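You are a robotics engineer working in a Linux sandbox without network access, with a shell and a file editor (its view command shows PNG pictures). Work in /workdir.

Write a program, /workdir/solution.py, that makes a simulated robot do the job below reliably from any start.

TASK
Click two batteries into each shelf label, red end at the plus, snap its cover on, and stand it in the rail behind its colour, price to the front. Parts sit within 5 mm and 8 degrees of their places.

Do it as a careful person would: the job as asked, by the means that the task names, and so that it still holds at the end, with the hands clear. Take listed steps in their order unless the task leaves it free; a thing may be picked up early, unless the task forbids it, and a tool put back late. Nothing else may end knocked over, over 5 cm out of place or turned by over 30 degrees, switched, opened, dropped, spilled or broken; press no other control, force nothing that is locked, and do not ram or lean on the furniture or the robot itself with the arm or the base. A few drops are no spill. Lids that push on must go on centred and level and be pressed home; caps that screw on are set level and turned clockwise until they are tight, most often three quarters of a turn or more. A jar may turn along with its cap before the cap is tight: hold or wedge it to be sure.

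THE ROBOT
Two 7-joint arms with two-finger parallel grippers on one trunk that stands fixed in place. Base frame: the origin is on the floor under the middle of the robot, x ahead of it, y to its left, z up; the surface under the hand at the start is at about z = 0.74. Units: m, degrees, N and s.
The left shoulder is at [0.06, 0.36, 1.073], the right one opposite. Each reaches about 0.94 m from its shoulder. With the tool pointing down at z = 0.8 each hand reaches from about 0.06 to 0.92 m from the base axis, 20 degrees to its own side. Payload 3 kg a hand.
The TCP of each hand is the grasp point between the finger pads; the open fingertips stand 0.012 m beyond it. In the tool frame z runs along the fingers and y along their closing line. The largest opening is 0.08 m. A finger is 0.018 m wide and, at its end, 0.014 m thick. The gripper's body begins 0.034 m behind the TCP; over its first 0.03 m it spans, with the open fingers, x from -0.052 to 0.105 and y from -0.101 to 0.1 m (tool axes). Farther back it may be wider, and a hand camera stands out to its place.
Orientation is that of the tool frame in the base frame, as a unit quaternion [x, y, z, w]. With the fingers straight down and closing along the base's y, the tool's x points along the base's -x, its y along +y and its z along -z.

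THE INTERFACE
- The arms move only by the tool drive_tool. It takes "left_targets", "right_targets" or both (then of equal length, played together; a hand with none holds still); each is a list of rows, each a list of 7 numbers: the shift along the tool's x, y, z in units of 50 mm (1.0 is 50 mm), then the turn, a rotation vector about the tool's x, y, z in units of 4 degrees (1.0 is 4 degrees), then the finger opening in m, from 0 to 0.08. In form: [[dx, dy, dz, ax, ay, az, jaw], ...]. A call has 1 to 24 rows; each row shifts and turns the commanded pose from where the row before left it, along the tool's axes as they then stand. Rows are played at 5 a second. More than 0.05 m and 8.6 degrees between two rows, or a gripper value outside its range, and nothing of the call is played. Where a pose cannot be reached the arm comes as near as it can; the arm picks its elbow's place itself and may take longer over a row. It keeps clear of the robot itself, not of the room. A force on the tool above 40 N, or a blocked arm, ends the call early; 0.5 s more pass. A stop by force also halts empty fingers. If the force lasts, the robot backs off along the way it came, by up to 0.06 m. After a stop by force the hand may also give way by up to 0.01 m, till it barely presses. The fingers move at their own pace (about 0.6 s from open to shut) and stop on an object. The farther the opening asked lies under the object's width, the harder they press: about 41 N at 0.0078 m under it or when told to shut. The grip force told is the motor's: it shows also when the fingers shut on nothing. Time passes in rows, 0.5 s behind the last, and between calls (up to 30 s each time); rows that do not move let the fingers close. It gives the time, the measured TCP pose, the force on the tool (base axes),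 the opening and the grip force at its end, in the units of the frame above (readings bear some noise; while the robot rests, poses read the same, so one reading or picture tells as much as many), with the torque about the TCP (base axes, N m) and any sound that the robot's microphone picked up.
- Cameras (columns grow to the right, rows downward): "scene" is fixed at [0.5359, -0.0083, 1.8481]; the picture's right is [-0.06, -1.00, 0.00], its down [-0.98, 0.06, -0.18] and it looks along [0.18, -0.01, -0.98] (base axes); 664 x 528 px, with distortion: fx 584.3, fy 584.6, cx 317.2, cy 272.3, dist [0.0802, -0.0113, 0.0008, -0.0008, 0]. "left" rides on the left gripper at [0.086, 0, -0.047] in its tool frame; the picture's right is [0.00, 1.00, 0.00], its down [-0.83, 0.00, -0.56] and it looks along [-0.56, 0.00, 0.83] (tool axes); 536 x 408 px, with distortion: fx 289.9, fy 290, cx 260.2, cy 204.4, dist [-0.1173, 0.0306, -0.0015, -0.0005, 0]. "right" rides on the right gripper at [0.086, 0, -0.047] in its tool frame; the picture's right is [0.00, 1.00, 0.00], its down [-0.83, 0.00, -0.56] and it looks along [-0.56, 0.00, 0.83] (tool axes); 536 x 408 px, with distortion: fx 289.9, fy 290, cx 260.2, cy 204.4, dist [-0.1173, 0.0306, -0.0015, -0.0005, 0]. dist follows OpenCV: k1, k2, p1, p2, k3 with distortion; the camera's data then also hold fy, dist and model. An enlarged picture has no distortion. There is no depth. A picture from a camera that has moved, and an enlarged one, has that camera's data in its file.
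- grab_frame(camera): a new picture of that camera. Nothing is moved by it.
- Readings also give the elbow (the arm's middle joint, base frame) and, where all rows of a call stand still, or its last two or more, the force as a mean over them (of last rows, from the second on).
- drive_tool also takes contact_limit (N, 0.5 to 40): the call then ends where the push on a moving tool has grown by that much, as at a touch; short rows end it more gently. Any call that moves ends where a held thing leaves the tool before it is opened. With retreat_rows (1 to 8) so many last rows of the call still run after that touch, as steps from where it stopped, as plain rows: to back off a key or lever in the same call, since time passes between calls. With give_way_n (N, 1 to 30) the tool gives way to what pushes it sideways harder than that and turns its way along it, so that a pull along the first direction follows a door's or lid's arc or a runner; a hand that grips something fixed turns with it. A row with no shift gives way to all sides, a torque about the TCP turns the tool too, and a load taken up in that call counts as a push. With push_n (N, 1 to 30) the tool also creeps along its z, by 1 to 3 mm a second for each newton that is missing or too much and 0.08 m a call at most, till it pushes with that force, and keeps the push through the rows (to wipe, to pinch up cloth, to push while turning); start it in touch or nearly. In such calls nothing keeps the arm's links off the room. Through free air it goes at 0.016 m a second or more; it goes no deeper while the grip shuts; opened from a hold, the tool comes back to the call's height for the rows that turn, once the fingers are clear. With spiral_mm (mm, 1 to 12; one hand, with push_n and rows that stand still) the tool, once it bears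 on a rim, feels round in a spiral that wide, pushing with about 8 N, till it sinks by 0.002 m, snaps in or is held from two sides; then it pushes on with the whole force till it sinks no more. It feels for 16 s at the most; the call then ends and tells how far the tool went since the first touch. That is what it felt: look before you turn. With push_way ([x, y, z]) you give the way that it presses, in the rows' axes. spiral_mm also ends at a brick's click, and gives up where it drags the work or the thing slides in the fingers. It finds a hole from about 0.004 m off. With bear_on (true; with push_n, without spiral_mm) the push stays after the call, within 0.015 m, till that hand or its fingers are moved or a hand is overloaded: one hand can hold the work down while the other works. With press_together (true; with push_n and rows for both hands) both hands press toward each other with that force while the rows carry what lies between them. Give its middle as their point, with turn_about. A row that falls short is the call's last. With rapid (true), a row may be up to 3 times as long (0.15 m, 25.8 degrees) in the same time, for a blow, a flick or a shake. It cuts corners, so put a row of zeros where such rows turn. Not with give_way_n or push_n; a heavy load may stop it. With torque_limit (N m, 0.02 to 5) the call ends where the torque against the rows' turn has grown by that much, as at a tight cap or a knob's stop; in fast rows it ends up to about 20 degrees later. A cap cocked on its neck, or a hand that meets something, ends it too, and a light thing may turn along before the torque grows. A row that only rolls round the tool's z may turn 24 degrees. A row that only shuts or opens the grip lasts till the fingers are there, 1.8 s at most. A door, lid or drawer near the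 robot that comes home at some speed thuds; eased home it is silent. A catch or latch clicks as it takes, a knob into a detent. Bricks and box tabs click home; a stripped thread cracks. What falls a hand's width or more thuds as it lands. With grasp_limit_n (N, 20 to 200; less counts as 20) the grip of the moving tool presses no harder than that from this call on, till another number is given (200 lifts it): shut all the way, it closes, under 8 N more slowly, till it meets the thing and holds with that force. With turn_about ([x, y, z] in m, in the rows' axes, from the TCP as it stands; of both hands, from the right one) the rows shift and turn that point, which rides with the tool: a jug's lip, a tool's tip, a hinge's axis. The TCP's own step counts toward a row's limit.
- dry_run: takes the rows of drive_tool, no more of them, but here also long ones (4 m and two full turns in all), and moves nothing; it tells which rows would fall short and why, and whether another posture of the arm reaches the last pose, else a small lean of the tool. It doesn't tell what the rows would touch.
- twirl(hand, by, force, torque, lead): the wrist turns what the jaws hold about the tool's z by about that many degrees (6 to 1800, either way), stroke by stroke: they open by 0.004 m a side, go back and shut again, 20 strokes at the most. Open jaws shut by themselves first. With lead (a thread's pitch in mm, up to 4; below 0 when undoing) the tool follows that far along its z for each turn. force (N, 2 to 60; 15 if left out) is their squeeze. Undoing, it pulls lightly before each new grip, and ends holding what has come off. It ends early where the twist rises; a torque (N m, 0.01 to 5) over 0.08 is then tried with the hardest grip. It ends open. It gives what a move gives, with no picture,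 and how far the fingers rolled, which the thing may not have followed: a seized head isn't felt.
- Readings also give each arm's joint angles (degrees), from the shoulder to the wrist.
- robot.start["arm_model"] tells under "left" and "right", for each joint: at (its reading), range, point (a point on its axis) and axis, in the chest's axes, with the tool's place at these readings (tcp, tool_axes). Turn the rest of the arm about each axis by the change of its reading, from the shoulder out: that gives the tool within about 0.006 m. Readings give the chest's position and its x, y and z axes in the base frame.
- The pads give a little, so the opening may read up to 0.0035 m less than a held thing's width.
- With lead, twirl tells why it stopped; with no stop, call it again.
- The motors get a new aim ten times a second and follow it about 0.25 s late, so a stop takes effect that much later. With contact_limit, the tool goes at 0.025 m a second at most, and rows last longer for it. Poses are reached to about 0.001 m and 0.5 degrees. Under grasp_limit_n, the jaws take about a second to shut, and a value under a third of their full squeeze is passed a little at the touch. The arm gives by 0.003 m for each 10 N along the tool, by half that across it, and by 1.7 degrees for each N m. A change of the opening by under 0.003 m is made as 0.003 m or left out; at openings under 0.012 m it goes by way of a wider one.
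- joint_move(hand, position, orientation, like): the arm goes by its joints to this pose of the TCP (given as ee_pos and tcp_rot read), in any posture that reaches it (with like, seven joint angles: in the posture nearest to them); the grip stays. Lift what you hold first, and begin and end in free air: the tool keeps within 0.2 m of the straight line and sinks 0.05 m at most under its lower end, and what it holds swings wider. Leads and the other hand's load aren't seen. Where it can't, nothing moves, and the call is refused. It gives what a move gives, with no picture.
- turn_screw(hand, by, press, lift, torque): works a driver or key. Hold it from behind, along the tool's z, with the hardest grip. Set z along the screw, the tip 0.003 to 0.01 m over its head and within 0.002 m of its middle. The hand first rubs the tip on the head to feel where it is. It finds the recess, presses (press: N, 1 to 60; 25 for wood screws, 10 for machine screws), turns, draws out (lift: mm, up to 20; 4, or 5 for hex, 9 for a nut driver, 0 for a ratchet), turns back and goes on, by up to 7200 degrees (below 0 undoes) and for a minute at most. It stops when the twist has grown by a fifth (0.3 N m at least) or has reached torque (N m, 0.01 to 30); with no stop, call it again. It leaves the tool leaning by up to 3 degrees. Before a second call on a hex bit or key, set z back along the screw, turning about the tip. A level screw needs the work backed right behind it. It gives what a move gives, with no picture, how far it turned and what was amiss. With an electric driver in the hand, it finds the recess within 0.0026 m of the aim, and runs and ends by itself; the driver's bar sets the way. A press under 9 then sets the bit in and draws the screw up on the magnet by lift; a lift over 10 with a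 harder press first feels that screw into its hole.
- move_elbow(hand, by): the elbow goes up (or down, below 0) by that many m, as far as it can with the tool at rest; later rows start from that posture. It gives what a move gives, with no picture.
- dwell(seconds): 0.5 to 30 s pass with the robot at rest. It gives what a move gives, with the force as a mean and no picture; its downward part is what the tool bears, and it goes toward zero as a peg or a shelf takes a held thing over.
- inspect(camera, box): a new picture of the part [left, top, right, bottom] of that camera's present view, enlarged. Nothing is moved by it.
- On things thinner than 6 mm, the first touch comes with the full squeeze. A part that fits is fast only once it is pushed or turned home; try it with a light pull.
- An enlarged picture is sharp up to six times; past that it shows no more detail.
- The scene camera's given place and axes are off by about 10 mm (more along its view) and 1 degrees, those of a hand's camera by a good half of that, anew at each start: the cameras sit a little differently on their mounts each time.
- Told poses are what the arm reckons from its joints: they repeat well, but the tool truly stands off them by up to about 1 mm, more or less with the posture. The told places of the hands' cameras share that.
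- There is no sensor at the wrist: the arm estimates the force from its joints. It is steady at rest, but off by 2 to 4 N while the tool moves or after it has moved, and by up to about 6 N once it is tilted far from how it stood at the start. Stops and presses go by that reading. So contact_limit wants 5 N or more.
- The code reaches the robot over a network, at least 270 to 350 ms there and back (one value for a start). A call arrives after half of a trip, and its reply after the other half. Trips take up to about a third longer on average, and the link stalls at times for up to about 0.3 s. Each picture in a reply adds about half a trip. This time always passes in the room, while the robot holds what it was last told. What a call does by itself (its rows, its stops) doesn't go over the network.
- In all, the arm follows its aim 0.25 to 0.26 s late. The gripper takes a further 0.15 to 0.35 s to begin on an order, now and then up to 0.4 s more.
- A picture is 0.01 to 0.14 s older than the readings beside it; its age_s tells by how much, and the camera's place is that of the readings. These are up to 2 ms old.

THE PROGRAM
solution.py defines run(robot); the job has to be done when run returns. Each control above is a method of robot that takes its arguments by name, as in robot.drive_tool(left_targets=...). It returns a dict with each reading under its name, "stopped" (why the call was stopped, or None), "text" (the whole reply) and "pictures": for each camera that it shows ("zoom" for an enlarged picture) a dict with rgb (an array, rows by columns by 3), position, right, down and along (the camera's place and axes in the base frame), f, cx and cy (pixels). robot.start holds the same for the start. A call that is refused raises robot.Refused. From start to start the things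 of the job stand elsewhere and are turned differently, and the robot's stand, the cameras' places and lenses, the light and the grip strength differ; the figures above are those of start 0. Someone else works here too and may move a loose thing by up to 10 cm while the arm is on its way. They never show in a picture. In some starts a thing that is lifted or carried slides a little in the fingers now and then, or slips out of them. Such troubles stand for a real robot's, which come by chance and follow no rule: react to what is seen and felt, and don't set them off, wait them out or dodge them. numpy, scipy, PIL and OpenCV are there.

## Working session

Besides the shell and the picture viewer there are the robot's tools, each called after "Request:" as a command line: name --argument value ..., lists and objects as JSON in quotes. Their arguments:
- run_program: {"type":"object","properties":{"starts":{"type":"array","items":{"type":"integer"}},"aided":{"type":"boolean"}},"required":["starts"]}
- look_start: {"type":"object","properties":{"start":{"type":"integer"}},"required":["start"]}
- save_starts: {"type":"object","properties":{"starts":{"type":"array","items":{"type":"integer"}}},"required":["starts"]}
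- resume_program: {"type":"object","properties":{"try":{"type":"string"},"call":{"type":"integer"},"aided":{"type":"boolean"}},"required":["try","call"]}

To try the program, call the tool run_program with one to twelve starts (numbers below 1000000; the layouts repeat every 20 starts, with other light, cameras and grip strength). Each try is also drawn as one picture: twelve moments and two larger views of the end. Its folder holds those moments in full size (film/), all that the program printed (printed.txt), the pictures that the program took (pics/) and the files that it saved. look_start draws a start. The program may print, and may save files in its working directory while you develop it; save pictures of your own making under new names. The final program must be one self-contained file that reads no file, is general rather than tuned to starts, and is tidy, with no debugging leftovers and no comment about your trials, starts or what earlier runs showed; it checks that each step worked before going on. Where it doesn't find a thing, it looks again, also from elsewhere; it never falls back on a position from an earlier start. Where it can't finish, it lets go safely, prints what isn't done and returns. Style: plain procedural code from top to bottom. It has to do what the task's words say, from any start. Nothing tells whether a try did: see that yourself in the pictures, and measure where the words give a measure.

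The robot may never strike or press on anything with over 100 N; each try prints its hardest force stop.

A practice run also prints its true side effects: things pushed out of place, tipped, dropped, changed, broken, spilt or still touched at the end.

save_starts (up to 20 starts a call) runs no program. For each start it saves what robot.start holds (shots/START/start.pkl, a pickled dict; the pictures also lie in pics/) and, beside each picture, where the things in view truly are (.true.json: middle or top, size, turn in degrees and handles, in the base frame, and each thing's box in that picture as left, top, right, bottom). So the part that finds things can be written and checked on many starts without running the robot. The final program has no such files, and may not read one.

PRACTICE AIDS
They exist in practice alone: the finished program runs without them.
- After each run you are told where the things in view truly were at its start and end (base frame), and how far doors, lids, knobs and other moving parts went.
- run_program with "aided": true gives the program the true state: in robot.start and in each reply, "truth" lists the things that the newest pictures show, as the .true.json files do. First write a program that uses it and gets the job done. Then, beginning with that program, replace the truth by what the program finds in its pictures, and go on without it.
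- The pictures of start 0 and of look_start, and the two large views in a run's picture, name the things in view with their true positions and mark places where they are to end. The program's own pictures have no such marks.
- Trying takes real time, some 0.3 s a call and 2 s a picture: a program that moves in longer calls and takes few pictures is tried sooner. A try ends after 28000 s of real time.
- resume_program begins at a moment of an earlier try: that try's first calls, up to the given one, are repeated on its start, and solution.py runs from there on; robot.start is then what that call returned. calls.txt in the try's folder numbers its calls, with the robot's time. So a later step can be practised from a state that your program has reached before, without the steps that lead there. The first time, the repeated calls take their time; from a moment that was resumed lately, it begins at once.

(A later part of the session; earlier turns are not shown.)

```bash
cd /workdir/runs; for d in 041_start68 041_start57 041_start54; do echo $d; grep -A6 "pass left\|== stand_in" $d/log.txt | grep "look [0-9]\|swung right" | sed 's/.*\(q\|right\) \[/[/; s/  */ /g' | tr '\n' ' '; echo; done; grep "REFUSED\|out of reach" 041_*/log.txt | cut -c1-220 | head; cd ../dev; for x in "57 close" "54 cannot"; do set -- $x; n=$(grep -m1 "SETBACK.*$2" ../runs/041_start$1/log.txt | sed 's/^\[\([0-9]*\).*/\1/'); echo "--- $1"; awk -v a=$((n-12)) -v b=$((n+22)) '/^\[[0-9]+ /{n=substr($1,2)+0} n>=a && n<=b' ../runs/041_start$1/log.txt | grep -v "inspect\|tag \[\|^ *battery" | sed 's/  */ /g' | cut -c1-190; done
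```

```text
041_start68
[-68. 67. 85. 145. -53. 25. -35.] [-53. 63. 74. 140. -58. 14. -30.] [ -8. 33. 32. 116. -43. 31. 56.] [-86. 88. 88. 148. -63. 48. -39.] [-76. 82. 80. 146. -69. 35. -34.] [-48. 52. 66. 120. -75. 48. 63.] [-104. 82. 91. 149. -45. 54. -61.] [-95. 79. 82. 150. -52. 43. -57.] [ -8. 46. 46. 104. -58. 44. 68.] 
041_start57
[-87. 77. 88. 142. -46. 44. -55.] [-77. 75. 80. 141. -51. 35. -51.] [-33. 38. 44. 115. -52. 33. 44.] [-98. 86. 91. 139. -47. 60. -61.] [-92. 82. 83. 141. -50. 48. -60.] [-53. 44. 55. 116. -62. 38. 40.] [-100. 87. 91. 140. -47. 61. -61.] [-94. 83. 83. 142. -51. 49. -60.] [-30. 47. 53. 109. -62. 43. 57.] 
041_start54
[-53. 71. 82. 132. -58. 28. -30.] [-41. 70. 74. 126. -62. 20. -26.] [ -9. 46. 42. 99. -52. 43. 59.] [-71. 79. 86. 138. -56. 38. -40.] [-61. 77. 78. 135. -62. 30. -36.] [-28. 47. 51. 108. -61. 43. 57.] [-89. 85. 89. 143. -53. 49. -51.] [-80. 80. 80. 142. -57. 37. -49.] [ 0. 55. 45. 86. -58. 51. 65.] 
--- 57
[164 347s] feel short 0.3 off [-0.1 0.1 -0.3 0. -0. -0.3] F 1.3
[166 351s] == check_standing yellow label
[168 352s] look 34 right q [-40. 30. 50. 123. -46. 33. 43.]
[168 352s] stands [ 674.4 -250. 798.5 -0. 90. 0. ] err [-1.1 -0. 0.5] trueyaw 90.0 tilt 93 rel [-0.7 0.5 1.6 0.1 3.7 -0.3] [0.88]
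[168 352s] == lay_out teal label
[170 355s] look 35 right q [-38. 35. 48. 128. -46. 36. 42.]
[170 355s] sight teal label [ 549.9 -240.9 748.5 -88.2 -0. 0. ] err [0.9 0.1 1. ] trueyaw 2.0 tilt 0 [1.0, 1.0]
[174 362s] feel short 0.3 off [ 1. 0.6 -0.3 0.3 0.2 -0. ] F 0.8
[175 366s] closed to 0.0
[176 368s] !! SETBACK the fingers did not close on the teal label [1.0, 1.0]
[176 368s] == recover 
[179 378s] * joint_move [] None []
[179 378s] swung right [-21. -26. 11. 158. 6. 48. -16.]
[179 378s] == survey 
[181 381s] look 36 left q [ 24. 4. 2. 133. -0. 43. 41.]
[183 384s] look 37 left q [ 37. 25. 9. 103. -5. 52. 63.]
[186 390s] look 38 right q [-15. -4. 20. 143. 2. 41. -11.]
[188 393s] look 39 right q [-28. 3. 3. 135. -0. 42. -39.]
[188 393s] scene board [[415.0, 750.0], [-675.0, 175.0]] 
 pink label [ 536.1 -360.9 748.5 0.2] 
 yellow label [ 672.6 -250.6 798.5 0.5] 
 teal label [ 482. -259.3 748.5 -89.3] 
 cover [ 672.3 -510. 748.5 -0. ] 
 cover [ 582.1 -610.7 748.5 0. ]
[188 393s] == look_closer 
[190 403s] look 40 right q [-10. 11. 10. 144. -5. 25. 24.]
[190 403s] sight pink label [ 536.3 -359.6 748.5 0. 0. -0. ] err [0.3 0.4 1. ] trueyaw 90.0 tilt 0 [0.99, 0.99]
[192 405s] look 41 right q [ -4. 6. 16. 152. -4. 22. 23.]
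[192 405s] sight teal label [ 482.6 -258.5 748.5 -89. -0. -0. ] err [-0.4 0.5 1. ] trueyaw 1.0 tilt 0 [0.99, 0.99]
[194 409s] look 42 right q [-25. 24. -0. 123. 0. 34. 20.]
[194 409s] sight cover [ 582.5 -609.8 748.5 0.2 -0. 0. ] err [-0.5 0.2 0.5] trueyaw -90.0 tilt 0 [1.0, 1.0]
[196 411s] look 43 right q [-17. 30. 4. 112. -3. 39. 22.]
[196 411s] sight cover [ 672.8 -509.6 748.5 0.2 -0. -0. ] err [-0.2 0.4 0.5] trueyaw -90.0 tilt 0 [1.0, 1.0]
--- 54
[264 494s] look 62 right q [ 37. 35. -42. 124. 41. 36. -52.]
[264 494s] sight cover [ 583.2 -436.2 748.1 -72.4 0. 0. ] err [-0.8 -0.2 0.1] trueyaw 18.0 tilt 0 [1.0, 1.0]
[268 500s] feel short 0.5 off [ 0.2 1. -0.5 -0.2 -0.3 0.1] F 0.4
[269 502s] closed to 0.0536
[269 502s] closed right cover 0.0536
[270 503s] way right margin 1.00 grasp [ -0. -0. 15.2 -90. 0. 180. ] seat [525.1 -16.1 757.6 -89.9 -0. -0. ]
[272 508s] look 63 right q [ 73. 43. -39. 111. 41. 41. 8.]
[272 508s] load cover change [ 0.7 -0.6 -1.5 2.6 -5.9 2.8] [562.5 -17.7 788.8 -92.8 -2.9 5.8] err [-1.1 -1.3 1.8] trueyaw 0.0 tilt 0 [0.63, 0.68, 0.69, 0.53] w 0.0536
[272 508s] sight teal label [524.8 -8.3 748.1 90.3 0. 0. ] err [-0.2 -0.3 0.6] trueyaw -180.0 tilt 0 [0.95, 0.94]
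[274 513s] * drive_tool ['right_targets'] stopped in row 4 (right hand): the force on the tool changed by as much as was asked; the commanded pose now lies on the row's line, as far along as
[274 513s] feel short 9.9 off [ 1.8 1.1 -9.7 -0. -0.3 -0. ] F -1.4
[274 513s] !! SETBACK the cover cannot be set down [0.95, 0.94]
[274 513s] == recover 
[279 524s] * drive_tool ['right_targets'] stopped in row 3 (right hand): the force on the tool changed by as much as was asked; the commanded pose now lies on the row's line, as far along as
[279 524s] feel short 4.5 off [-0.2 0.5 -4.5 0.1 -0.1 -0.2] F -0.9
[283 531s] * joint_move [] None []
[283 531s] swung right [ 36. -36. -49. 156. -33. 55. 15.]
[283 531s] == survey 
[285 533s] look 64 left q [ 15. -14. 1. 154. 0. 39. 0.]
[287 536s] look 65 left q [ 25. 4. 16. 134. -2. 43. 28.]
[290 542s] look 66 right q [ 57. -13. -35. 151. -11. 40. 46.]
[292 545s] look 67 right q [ 38. -24. -53. 154. -28. 44. 23.]
[292 545s] scene board [[415.0, 750.0], [-475.0, 375.0]] 
 pink label [ 459.7 -118.7 748.1 170.9] 
 yellow label [674.4 -49.7 798.1 0.3] 
 teal label [524.6 -9.1 748.1 90. ] 
 cover [ 582.6 -434.3 748.1 -70.8] 
 cover [ 672. -309.5 748.1 -0.2]
[292 545s] == look_closer 
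[294 558s] look 68 right q [ 75. 14. -41. 145. 20. 26. -34.]
[294 558s] sight pink label [ 458.8 -118.8 748.1 171.1 -0. -0. ] err [-0.2 0.2 0.6] trueyaw -99.0 tilt 0 [0.99, 0.97]
[296 561s] look 69 right q [ 70. 28. -33. 121. 26. 37. -38.]
[296 561s] sight teal label [525.2 -8.5 748.1 90.5 0. 0. ] err [ 0.2 -0.5 0.6] trueyaw -180.0 tilt 0 [0.93, 0.94]
```

```bash
cd /workdir; ls dev dev/src; wc -l dev/src/*.py; cat dev/build.sh; cat dev/src/00_head.py dev/src/10_models.py
```

```text
dev:
base.py
build.sh
c13.npy
col.py
e1.py
ed.py
exp_head.py
exp_slip.py
g1.py
g2.py
g3.py
g4.py
geo.py
hooks.py
kin.py
last.sh
lg.sh
lib.py
lib2.py
mont.py
mount13.npy
o27.npy
reg.py
res.py
rows.pkl
sol_012.py
sol_021.py
src
src_019
src_021
src_030
src_033
src_039
t1.py
t10.py
t11.py
t12.py
t13.py
t14.py
t15.py
t16.py
t17.py
t18.py
t19.py
t2.py
t20.py
t21.py
t22.py
t23.py
t24.py
t25.py
t26.py
t27.py
t28.py
t29.py
t3.py
t30.py
t31.py
t32.py
t33.py
t34.py
t35.py
t4.py
t5.py
t6.py
t7.py
t8.py
t9.py

dev/src:
00_head.py
10_models.py
20_vision.py
30_motion.py
40_scene.py
50_steps.py
  174 dev/src/00_head.py
  128 dev/src/10_models.py
  203 dev/src/20_vision.py
  135 dev/src/30_motion.py
  412 dev/src/40_scene.py
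  484 dev/src/50_steps.py
 1536 total
#!/bin/sh
cd /workdir
if [ "$1" = final ]; then cat dev/src/*.py > solution.py; else cat dev/src/*.py dev/hooks.py > solution.py; echo "INJECT = dict(${1})" >> solution.py; fi
python3 -m py_compile solution.py && wc -l solution.py
"""Put batteries and covers on three shelf labels and stand them in the rail.

Parts are found by fitting small edge models to the hand cameras' pictures.
A label is laid where both arms reach it; the left hand brings its batteries
and the right hand its cover. The left hand then passes it to the right hand,
which stands it in the pocket behind the tag of its colour.

Lengths are in metres, angles in degrees, and poses are 4 x 4 matrices.
"""
from contextlib import suppress
from itertools import permutations, product

import cv2
import numpy as np
from numpy.linalg import inv, norm
from scipy.optimize import least_squares
from scipy.spatial.transform import Rotation

COLOURS = ("pink", "yellow", "teal")
TONES = COLOURS + ("red", "blue", "grey", "slate", "green")

# A label's frame lies in the middle of its price face: x runs to the bare
# tongue, y to the plus marks and z out of the battery side.
PLATE = (0.076, 0.059, 0.008)
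BAYS = (-0.0185, 0.0025)
COVER = (0.0537, 0.0586, 0.014)
COVER_X = -0.008
BATTERY_LENGTH = 0.044
BATTERY_RADIUS = 0.00525
RED_FROM = 0.0092         # from the middle of a battery to its red end
BATTERY_REST = 0.0058     # a battery lies this far over its seat before it clicks
COVER_REST = 0.0015       # the same for a cover
CRADLE_AXIS = 0.0132      # heights over the board
TAG_HEIGHT = 0.0125
POCKET_DEPTH = 0.015
POCKET_X = 0.026          # from the middle of a tag to the middle of its pocket
POCKET_PITCH = 0.095
BOARD_THICKNESS = 0.008
TABLE_TOP = 0.74          # a first guess
FINGERTIP = 0.012         # from the TCP to the end of the fingers
WIDEST = 0.08             # opening of the fingers
GAPE = 0.008              # the fingers open this much wider than what they take
RELEASE = 0.005           # and this much to let it go
SQUEEZE = 20              # newtons; the cover's walls are thin
SURE = 0.8                # the share of a model's edges that leaves no doubt,
FOUND = 0.65              # that has to show from close by,
GLIMPSED = 0.55           # and that is worth a closer look
ROUNDS = 24               # how often the scene is looked at anew before giving up


class Record:
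    """A bundle of named values."""

    def __init__(self, **fields):
        self.__dict__.update(fields)


class Setback(Exception):
    """A step did not work out; the scene has to be looked at again."""


S = Record()              # the robot, its hands and what is known of the scene


# ------------------------------------------------------------------ geometry

def frame(x=0.0, y=0.0, z=0.0, yaw=0.0, pitch=0.0, roll=0.0):
    pose = np.eye(4)
    pose[:3, :3] = Rotation.from_euler("ZYX", [yaw, pitch, roll], degrees=True).as_matrix()
    pose[:3, 3] = x, y, z
    return pose


def pointing(x=0.0, y=0.0, z=0.0, spin=0.0, lean=0.0):
    """A tool pose with the fingers down; a lean lowers the camera, which is at -x for no spin."""
    return frame(x, y, z, yaw=spin, pitch=180 - lean)


def nudge(step):
    """The pose of a shift and a rotation vector (radians)."""
    pose = np.eye(4)
    pose[:3, :3] = cv2.Rodrigues(np.array(step[3:], float))[0]
    pose[:3, 3] = step[:3]
    return pose


def difference(first, second):
    """The step that leads from one pose to another, in the axes of the first."""
    between = inv(first) @ second
    return np.r_[between[:3, 3], Rotation.from_matrix(between[:3, :3]).as_rotvec()]


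def alike(first, second, shift, turn):
    step = difference(first, second)
    return norm(step[:3]) < shift and np.degrees(norm(step[3:])) < turn


def carry(pose, points):
    return np.asarray(points) @ pose[:3, :3].T + pose[:3, 3]


def unit(vectors):
    return vectors / np.maximum(norm(vectors, axis=-1, keepdims=True), 1e-12)


def wrap(angle):
    return (angle + 180.0) % 360.0 - 180.0


def heading(vector):
    return np.degrees(np.arctan2(vector[1], vector[0]))


def gap(first, second):
    """How far apart two poses are, seen from above."""
    return norm(first[:2, 3] - second[:2, 3])


def box(xs, ys, zs):
    """A box as its pose and half sizes."""
    spans = np.array([xs, ys, zs], float)
    return frame(*spans.mean(axis=1)), np.abs(spans[:, 1] - spans[:, 0]) / 2


def moved(boxes, pose):
    return [(pose @ place, half) for place, half in boxes]


def grown(boxes, margin):
    return [(place, half + margin) for place, half in boxes]


def clearance(boxes, others):
    """The narrowest gap between two sets of boxes; below 0 they overlap."""
    places = np.array([place for place, _ in others])
    halves = np.array([half for _, half in others])
    narrowest = np.inf
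    for place, half in boxes:
        offsets = places[:, :3, 3] - place[:3, 3]
        turns = np.abs(place[:3, :3].T @ places[:, :3, :3])
        mine = np.abs(offsets @ place[:3, :3]) - half - np.einsum("nij,nj->ni", turns, halves)
        theirs = np.abs(np.einsum("ni,nij->nj", offsets, places[:, :3, :3])) - halves - half @ turns
        narrowest = min(narrowest, np.c_[mine, theirs].max(axis=1).min())
    return narrowest


def hidden(points, eye, boxes):
    """Which points have one of the boxes between them and the eye."""
    result = np.zeros(len(points), bool)
    for place, half in boxes:
        start = (points - place[:3, 3]) @ place[:3, :3]
        ray = (eye - points) @ place[:3, :3] + 1e-12
        near, far = (-half - start) / ray, (half - start) / ray
        enter = np.maximum(np.minimum(near, far).max(axis=1), 0.0)
        result |= enter < np.minimum(np.maximum(near, far).min(axis=1), 1.0)
    return result


def finger_boxes(opening):
    boxes = []
    for side in (-1, 1):
        for half_x, ys, zs in ((0.009, (0.0, 0.014), (-0.007, FINGERTIP)),
                               (0.0095, (0.008, 0.021), (-0.015, -0.007)),
                               (0.0105, (0.012, 0.026), (-0.040, -0.015))):
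            boxes.append(box((-half_x, half_x), side * (opening / 2 + np.array(ys)), zs))
    return boxes


def palm_boxes():
    return [box((-0.025, 0.025), (-0.101, 0.101), (-0.09, -0.034)),
            box((-0.052, 0.105), (-0.025, 0.025), (-0.08, -0.034)),
            box((-0.05, 0.05), (-0.05, 0.05), (-0.25, -0.09))]


# -------------------------------------------------------------------- models
# A model has boxes, which hide things, and points along its edges. An edge
# point shows when its "front" face looks at the camera and its "back" face
# looks away; its tone then lies on the inner side of the edge only.

EDGE = np.dtype([(name, float, 3) for name in ("point", "along", "out", "front", "back")]
                + [("tone", int), ("rounding", float), ("play", float)])


def edge(start, end, out, front, back, tone):
    start, end = np.array(start, float), np.array(end, float)
    count = max(1, int(norm(end - start) / 0.0025))
    points = np.zeros(count, EDGE)
    points["point"] = start + np.outer(np.arange(1, count + 1) / (count + 1), end - start)
    points["along"], points["out"] = unit(end - start), unit(np.array(out, float))
    points["front"], points["back"], points["tone"] = front, back, TONES.index(tone)
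    return points


def rectangle(xs, ys):
    return np.array([(xs[0], ys[0]), (xs[1], ys[0]), (xs[1], ys[1]), (xs[0], ys[1])])


def prism(outline, low, high, tone):
    """The edges of a convex solid of one tone; its outline runs anticlockwise."""
    following = np.roll(outline, -1, axis=0)
    sides = unit(np.cross(np.c_[following - outline, np.zeros(len(outline))], (0, 0, 1)))
    up = np.array([0.0, 0.0, 1.0])
    edges = []
    for a, b, side, next_side in zip(outline, following, sides, np.roll(sides, -1, axis=0)):
        for start, end, other in (((*a, high), (*b, high), up), ((*a, low), (*b, low), -up),
                                  ((*b, low), (*b, high), next_side)):
            edges += [edge(start, end, side + other, side, other, tone),
                      edge(start, end, side + other, other, side, tone)]
    return Record(edges=np.concatenate(edges), boxes=[])


def patch(xs, ys, z, tone, facing=1, hole=False):
    """A printed rectangle of this tone, or a hole in a face of this tone."""
    outline = rectangle(xs, ys)
    normal = np.array([0, 0, facing])
    edges = [edge((*a, z), (*b, z), np.cross((*(b - a), 0), (0, 0, -1 if hole else 1)),
                  normal, -normal, tone)
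             for a, b in zip(outline, np.roll(outline, -1, axis=0))]
    return Record(edges=np.concatenate(edges), boxes=[])


def placed(model, pose):
    edges = model.edges.copy()
    edges["point"] = carry(pose, edges["point"])
    for name in ("along", "out", "front", "back"):
        edges[name] = edges[name] @ pose[:3, :3].T
    return Record(edges=edges, boxes=moved(model.boxes, pose))


def joined(models, boxes=()):
    return Record(edges=np.concatenate([model.edges for model in models]),
                  boxes=[each for model in models for each in model.boxes] + list(boxes))


def slab(size, tone, rounding):
    x, y, top = size[0] / 2 - rounding, size[1] / 2 - rounding, size[2] - rounding
    model = prism(rectangle((-x, x), (-y, y)), rounding, top, tone)
    model.edges["rounding"] = rounding
    model.boxes = grown([box((-x, x), (-y, y), (rounding, top))], 0.6 * rounding)
    return model


def cover_model():
    return slab(COVER, "grey", 0.0005)


def cover_top_model():
    """A lying cover is known by its top; its sides take the tint of what it lies on."""
    x, y = COVER[0] / 2 - 0.0003, COVER[1] / 2 - 0.0003
    top = patch((-x, x), (-y, y), COVER[2], "slate")
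    top.edges["play"] = 0.0001
    return joined([top], cover_model().boxes)


def battery_model():
    """The frame lies in the battery's middle, with x towards the red end."""
    angles = np.radians(np.arange(0, 360, 18))
    ring = 0.985 * BATTERY_RADIUS * np.c_[np.cos(angles), np.sin(angles)]
    end = BATTERY_LENGTH / 2 - 0.0005     # the ends are chamfered
    core = [box((-0.0035, 0.0035), (-0.0035, 0.0035), (0.0002 - end, end - 0.0002))]
    return placed(joined([prism(ring, -end, RED_FROM, "blue"), prism(ring, RED_FROM, end, "red")],
                         core + moved(core, frame(yaw=45))), frame(pitch=90))


def battery_seat(bay):
    return frame(BAYS[bay], 0, PLATE[2] + BATTERY_RADIUS, yaw=90)


def cover_seat():
    return frame(COVER_X, 0, PLATE[2])


def label_model(colour, filled=(), covered=False):
    top = PLATE[2]
    parts = [slab(PLATE, colour, 0.0015),
             patch((-0.033, 0.021), (-0.0246, 0.0246), 0, colour, facing=-1, hole=True)]
    if covered:
        cover = placed(cover_model(), cover_seat())
        cover.edges["play"] = 0.0004
        return joined(parts + [cover])
    ribs = [box((-0.0325, 0.0165), (side * 0.023, side * 0.027), (top, 0.015))
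            for side in (-1, 1)]
    for bay, x in enumerate(BAYS):
        ribs += [box((x + side * 0.0055, x + side * 0.009), (y - 0.003, y + 0.003), (top, 0.0145))
                 for side in (-1, 1) for y in (-0.0155, 0.0155)]
        if bay in filled:
            parts.append(placed(battery_model(), battery_seat(bay)))
        else:
            strip = (x - 0.004, x + 0.004)
            parts += [patch(strip, (-0.021, 0.021), top, colour, hole=True),
                      patch(strip, (0.008, 0.021), top, "red")]
    return joined(parts, grown(ribs, 0.0004))


def tag_model(colour):
    """The frame lies in the middle of a rail's tag, with x towards its pocket."""
    xs, ys = (-0.010, 0.010), (-0.032, 0.032)
    rail = [box((-0.014, 0.066), (-0.055, 0.055), (-TAG_HEIGHT, -0.001)),
            box((POCKET_X - 0.009, POCKET_X + 0.009), (-0.036, 0.036), (-0.001, POCKET_DEPTH))]
    return joined([patch(xs, ys, 0, colour), patch(xs, ys, 0, "grey", hole=True)], rail)
```

```bash
cd /workdir; cat dev/src/20_vision.py
```

```text
# -------------------------------------------------------------------- vision

def ramp(values, low, high):
    return np.clip((values - low) / (high - low), 0.0, 1.0)


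def tone_maps(rgb):
    """For each pixel, how well it fits each of TONES, from 0 to 1."""
    hue = cv2.cvtColor(rgb, cv2.COLOR_RGB2HSV)[..., 0]
    peak = rgb.max(axis=2) + 6
    strength = (peak - 6 - rgb.min(axis=2)) / peak
    greenness = (rgb[..., 1] - (rgb[..., 0] + rgb[..., 2]) / 2) / peak
    warmth = (rgb[..., 0] - rgb[..., 2]) / peak
    glare = ramp(peak, 235, 255)          # overexposed colours are paler

    def band(middle, half, weakest):
        inside = 1 - ramp(np.abs(wrap(hue - middle)), half - 3, half + 3)
        return inside * ramp(strength, weakest - 0.05, weakest + 0.05)

    red = band(3, 15, 0.47)
    pink = band(325, 36, 0.22 - 0.15 * glare) * (1 - red)
    grey = (1 - ramp(greenness, 0.08, 0.14)) * (1 - ramp(strength, 0.25, 0.35)) * (1 - pink * glare)
    slate = grey * (1 - ramp(greenness, 0.025, 0.065)) * (1 - ramp(warmth, -0.03, 0.05))
    slate *= ramp(peak / (cv2.dilate(peak * (slate > 0.5), np.ones((17, 17))) + 1), 0.6, 0.8)     # not a shaded side
    return np.dstack([pink, band(55, 15, 0.44 - 0.1 * glare), band(189, 16, 0.30), red,
                      band(228, 22, 0.40), grey, slate, band(138, 35, 0.13) * ramp(greenness, 0.08, 0.14)])


def white_balance(rgb):
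    """Channel gains that give the green board its usual tint, if it is in view."""
    smooth = cv2.GaussianBlur(rgb.astype(np.float32), (0, 0), 1.5)
    board = smooth[tone_maps(smooth)[..., TONES.index("green")] > 0.8]
    if len(board) < 2000:
        return np.ones(3, np.float32)
    tint = np.median(board, axis=0)
    return (np.array([0.735, 1.0, 0.87]) * tint[1] / tint).astype(np.float32)


def camera_pose(picture):
    pose = frame(*picture["position"])
    axes = np.array([picture["right"], picture["down"], picture["along"]]).T
    pose[:3, :3] = Rotation.from_matrix(axes).as_matrix()
    return pose


def make_view(picture, camera, gains, blockers=()):
    rgb = cv2.GaussianBlur(picture["rgb"].astype(np.float32), (0, 0), 0.8)
    rgb *= gains ** (1 - ramp(rgb.max(axis=2, keepdims=True), 235, 252))
    return Record(rgb=rgb, tones=tone_maps(rgb), camera=camera, blockers=list(blockers),
                  f=picture["f"], centre=np.array([picture["cx"], picture["cy"]]),
                  dist=np.array(picture.get("dist", (0, 0))[:2]))


def project(view, points):
    local = (points - view.camera[:3, 3]) @ view.camera[:3, :3]
    flat = local[..., :2] / np.maximum(local[..., 2:], 1e-4)
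    spread = np.minimum((flat ** 2).sum(axis=-1, keepdims=True), 2.0)
    return flat * (1 + view.dist[0] * spread + view.dist[1] * spread ** 2) * view.f + view.centre


def in_picture(view, pixels, margin=0):
    size = np.array(view.rgb.shape[1::-1])
    return ((pixels >= margin) & (pixels <= size - 1 - margin)).all(axis=-1)


def tones_at(view, pixels, tone=slice(None)):
    columns = np.clip(np.rint(pixels[..., 0]), 0, view.rgb.shape[1] - 1).astype(int)
    rows = np.clip(np.rint(pixels[..., 1]), 0, view.rgb.shape[0] - 1).astype(int)
    return view.tones[rows, columns, tone]


def top_view(view, xs, ys, z):
    """The tone maps on a level grid; what the camera does not see is zero."""
    points = np.stack(np.meshgrid(xs, ys, [z], indexing="ij"), axis=-1).reshape(-1, 3)
    pixels = project(view, points)
    seen = in_picture(view, pixels)
    seen[seen] = ~hidden(points[seen], view.camera[:3, 3], view.blockers)
    return (tones_at(view, pixels) * seen[:, None]).reshape(len(xs), len(ys), -1)


def showing_edges(camera, blockers, model, pose):
    """The edge points that show, with their outward directions across the line of sight."""
    eye = carry(inv(pose), camera[:3, 3])
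    sight = eye - model.edges["point"]
    edges = model.edges[((sight * model.edges["front"]).sum(axis=1) > 0)
                        & ((sight * model.edges["back"]).sum(axis=1) < 0)]
    across = unit(np.cross(eye - edges["point"], edges["along"]))
    across *= np.sign((across * edges["out"]).sum(axis=1, keepdims=True))
    edges["point"] += across * edges["rounding"][:, None]
    seen = ~hidden(edges["point"], eye, model.boxes + moved(blockers, inv(pose)))
    return edges[seen], across[seen] @ pose[:3, :3].T


def match_edges(view, model, pose, reach):
    """Look for each edge point in the picture, up to reach from where it should be."""
    edges, across = showing_edges(view.camera, view.blockers, model, pose)
    points = carry(pose, edges["point"])
    pixels = project(view, points)
    inside = in_picture(view, pixels, 6)
    edges, across, points, pixels = edges[inside], across[inside], points[inside], pixels[inside]
    if len(edges) < 8:
        return None
    normals = unit(across @ view.camera[:3, :2])
    scale = view.f / np.median((points - view.camera[:3, 3]) @ view.camera[:3, 2])
    width, span = int(np.clip(0.001 * scale, 3, 7)), int(max(2, reach * scale))

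    steps = np.arange(-span - width, span + width) + 0.5
    line = pixels[:, None] + steps[None, :, None] * normals[:, None]
    sums = np.cumsum(np.pad(tones_at(view, line, edges["tone"][:, None]), ((0, 0), (1, 0))), axis=1)
    contrast = (2 * sums[:, width:-width] - sums[:, :-2 * width] - sums[:, 2 * width:]) / width
    best = (contrast * (1 - 0.3 * np.linspace(-1, 1, 2 * span + 1) ** 2)).argmax(axis=1)
    found = contrast[np.arange(len(best)), best] > 0.3

    # The edge lies where the colour is halfway between those of its two sides.
    offsets = (best - span).astype(float)
    for _ in range(2):
        line = pixels[:, None] + (offsets[:, None] + np.linspace(-width, width, 13))[..., None] * normals[:, None]
        colours = cv2.remap(view.rgb, line.astype(np.float32), None, cv2.INTER_LINEAR,
                            borderMode=cv2.BORDER_REPLICATE)
        inner, outer = colours[:, :3].mean(axis=1), colours[:, -3:].mean(axis=1)
        share = ((colours.mean(axis=1) - outer) * (inner - outer)).sum(axis=1)
        share /= ((inner - outer) ** 2).sum(axis=1) + 1e-6
        offsets += np.clip((share - 0.5) * 2 * width * 13 / 12, -width / 3, width / 3)
    return Record(points=edges["point"], normals=normals, found=found,
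                  pixels=pixels + offsets[:, None] * normals,
                  noise=np.maximum(0.6, (0.00025 + edges["play"]) * scale))


def misfit(view, match, pose):
    """How far each matched point lies from its edge, in units of the noise."""
    errors = project(view, carry(pose, match.points)) - match.pixels
    return (errors * match.normals).sum(axis=1) / match.noise


def softened(errors):
    """Errors for a least squares fit in which outliers count little."""
    return np.sign(errors) * np.sqrt(np.log1p(errors ** 2))


def fit(view, model, guess, shifts, turns, reach=0.004):
    """Fit a model near a guess that is sure to within these shifts and turns (its own axes).

    Returns the pose and the share of its edge points that agree with the picture.
    """
    spread = np.maximum(np.r_[shifts, np.radians(turns)], 1e-6)
    step = np.zeros(6)
    for reach_now in (reach, reach / 2, 0.0015, 0.001):
        match = match_edges(view, model, guess @ nudge(step * spread), reach_now)
        if match is None or match.found.sum() < 8:
            return guess, 0.0
        slack = max(1.0, reach_now / 0.0015)

        def errors(trial):
            off = misfit(view, match, guess @ nudge(trial * spread))[match.found]
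            return np.r_[0.5 * softened(off / slack), trial]

        step = least_squares(errors, step, method="lm", xtol=1e-4, ftol=1e-4).x
    pose = guess @ nudge(step * spread)
    return pose, agreement(view, model, pose)


def surest(fits):
    """Of several poses, each with its share, the one that agrees best."""
    return max(fits, key=lambda found: found[1], default=(None, 0.0))


def agreement(view, model, pose, spared=0.5):
    """The share of edge points that are where they should be; some may be out of sight."""
    match = match_edges(view, model, pose, 0.001)
    if match is None:
        return 0.0
    good = match.found & (np.abs(misfit(view, match, pose)) < 2.5)
    return good.sum() / max(len(good), len(showing_edges(view.camera, [], model, pose)[0]) * (1 - spared))


def search(view, thing, rest, middle, radius):
    """The two best poses of a thing that lies near middle as rest says, turned any of its ways."""
    cell, margin = 0.0015, 50
    reach = int(radius / cell)
    grid = cell * np.arange(-reach - margin, reach + margin + 1)
    eye, level = view.camera[:3, 3], S.board_top + 0.008
    tones = cv2.GaussianBlur(top_view(view, middle[0] + grid, middle[1] + grid, level), (0, 0), 0.8)
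    windows = np.lib.stride_tricks.sliding_window_view(tones, (2 * reach + 1,) * 2, axis=(0, 1))
    yaws = np.arange(-thing.turn, thing.turn, 6)
    scores = np.zeros((len(yaws), 2 * reach + 1, 2 * reach + 1))
    for score, yaw in zip(scores, yaws):
        pose = frame(*middle[:2], S.board_top, yaw) @ rest
        edges, across = showing_edges(view.camera, [], thing.model, pose)
        for sign in (1, -1):
            rays = carry(pose, edges["point"]) - sign * 0.0022 * across - eye
            spots = eye[:2] + rays[:, :2] * (level - eye[2]) / rays[:, 2:] - middle[:2]
            cells = np.clip(np.rint(spots / cell).astype(int) + margin, 0, 2 * margin)
            score += sign * windows[cells[:, 0], cells[:, 1], edges["tone"]].mean(axis=0)
    poses = []
    while len(poses) < 2 and scores.max() > 0.25:
        turn, row, column = np.unravel_index(scores.argmax(), scores.shape)
        poses.append(frame(middle[0] + (row - reach) * cell, middle[1] + (column - reach) * cell,
                           S.board_top, yaws[turn]) @ rest)
        similar = np.abs(wrap(yaws - yaws[turn])) < 25
        scores[similar, max(0, row - 8):row + 9, max(0, column - 8):column + 9] = 0
    return poses
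```

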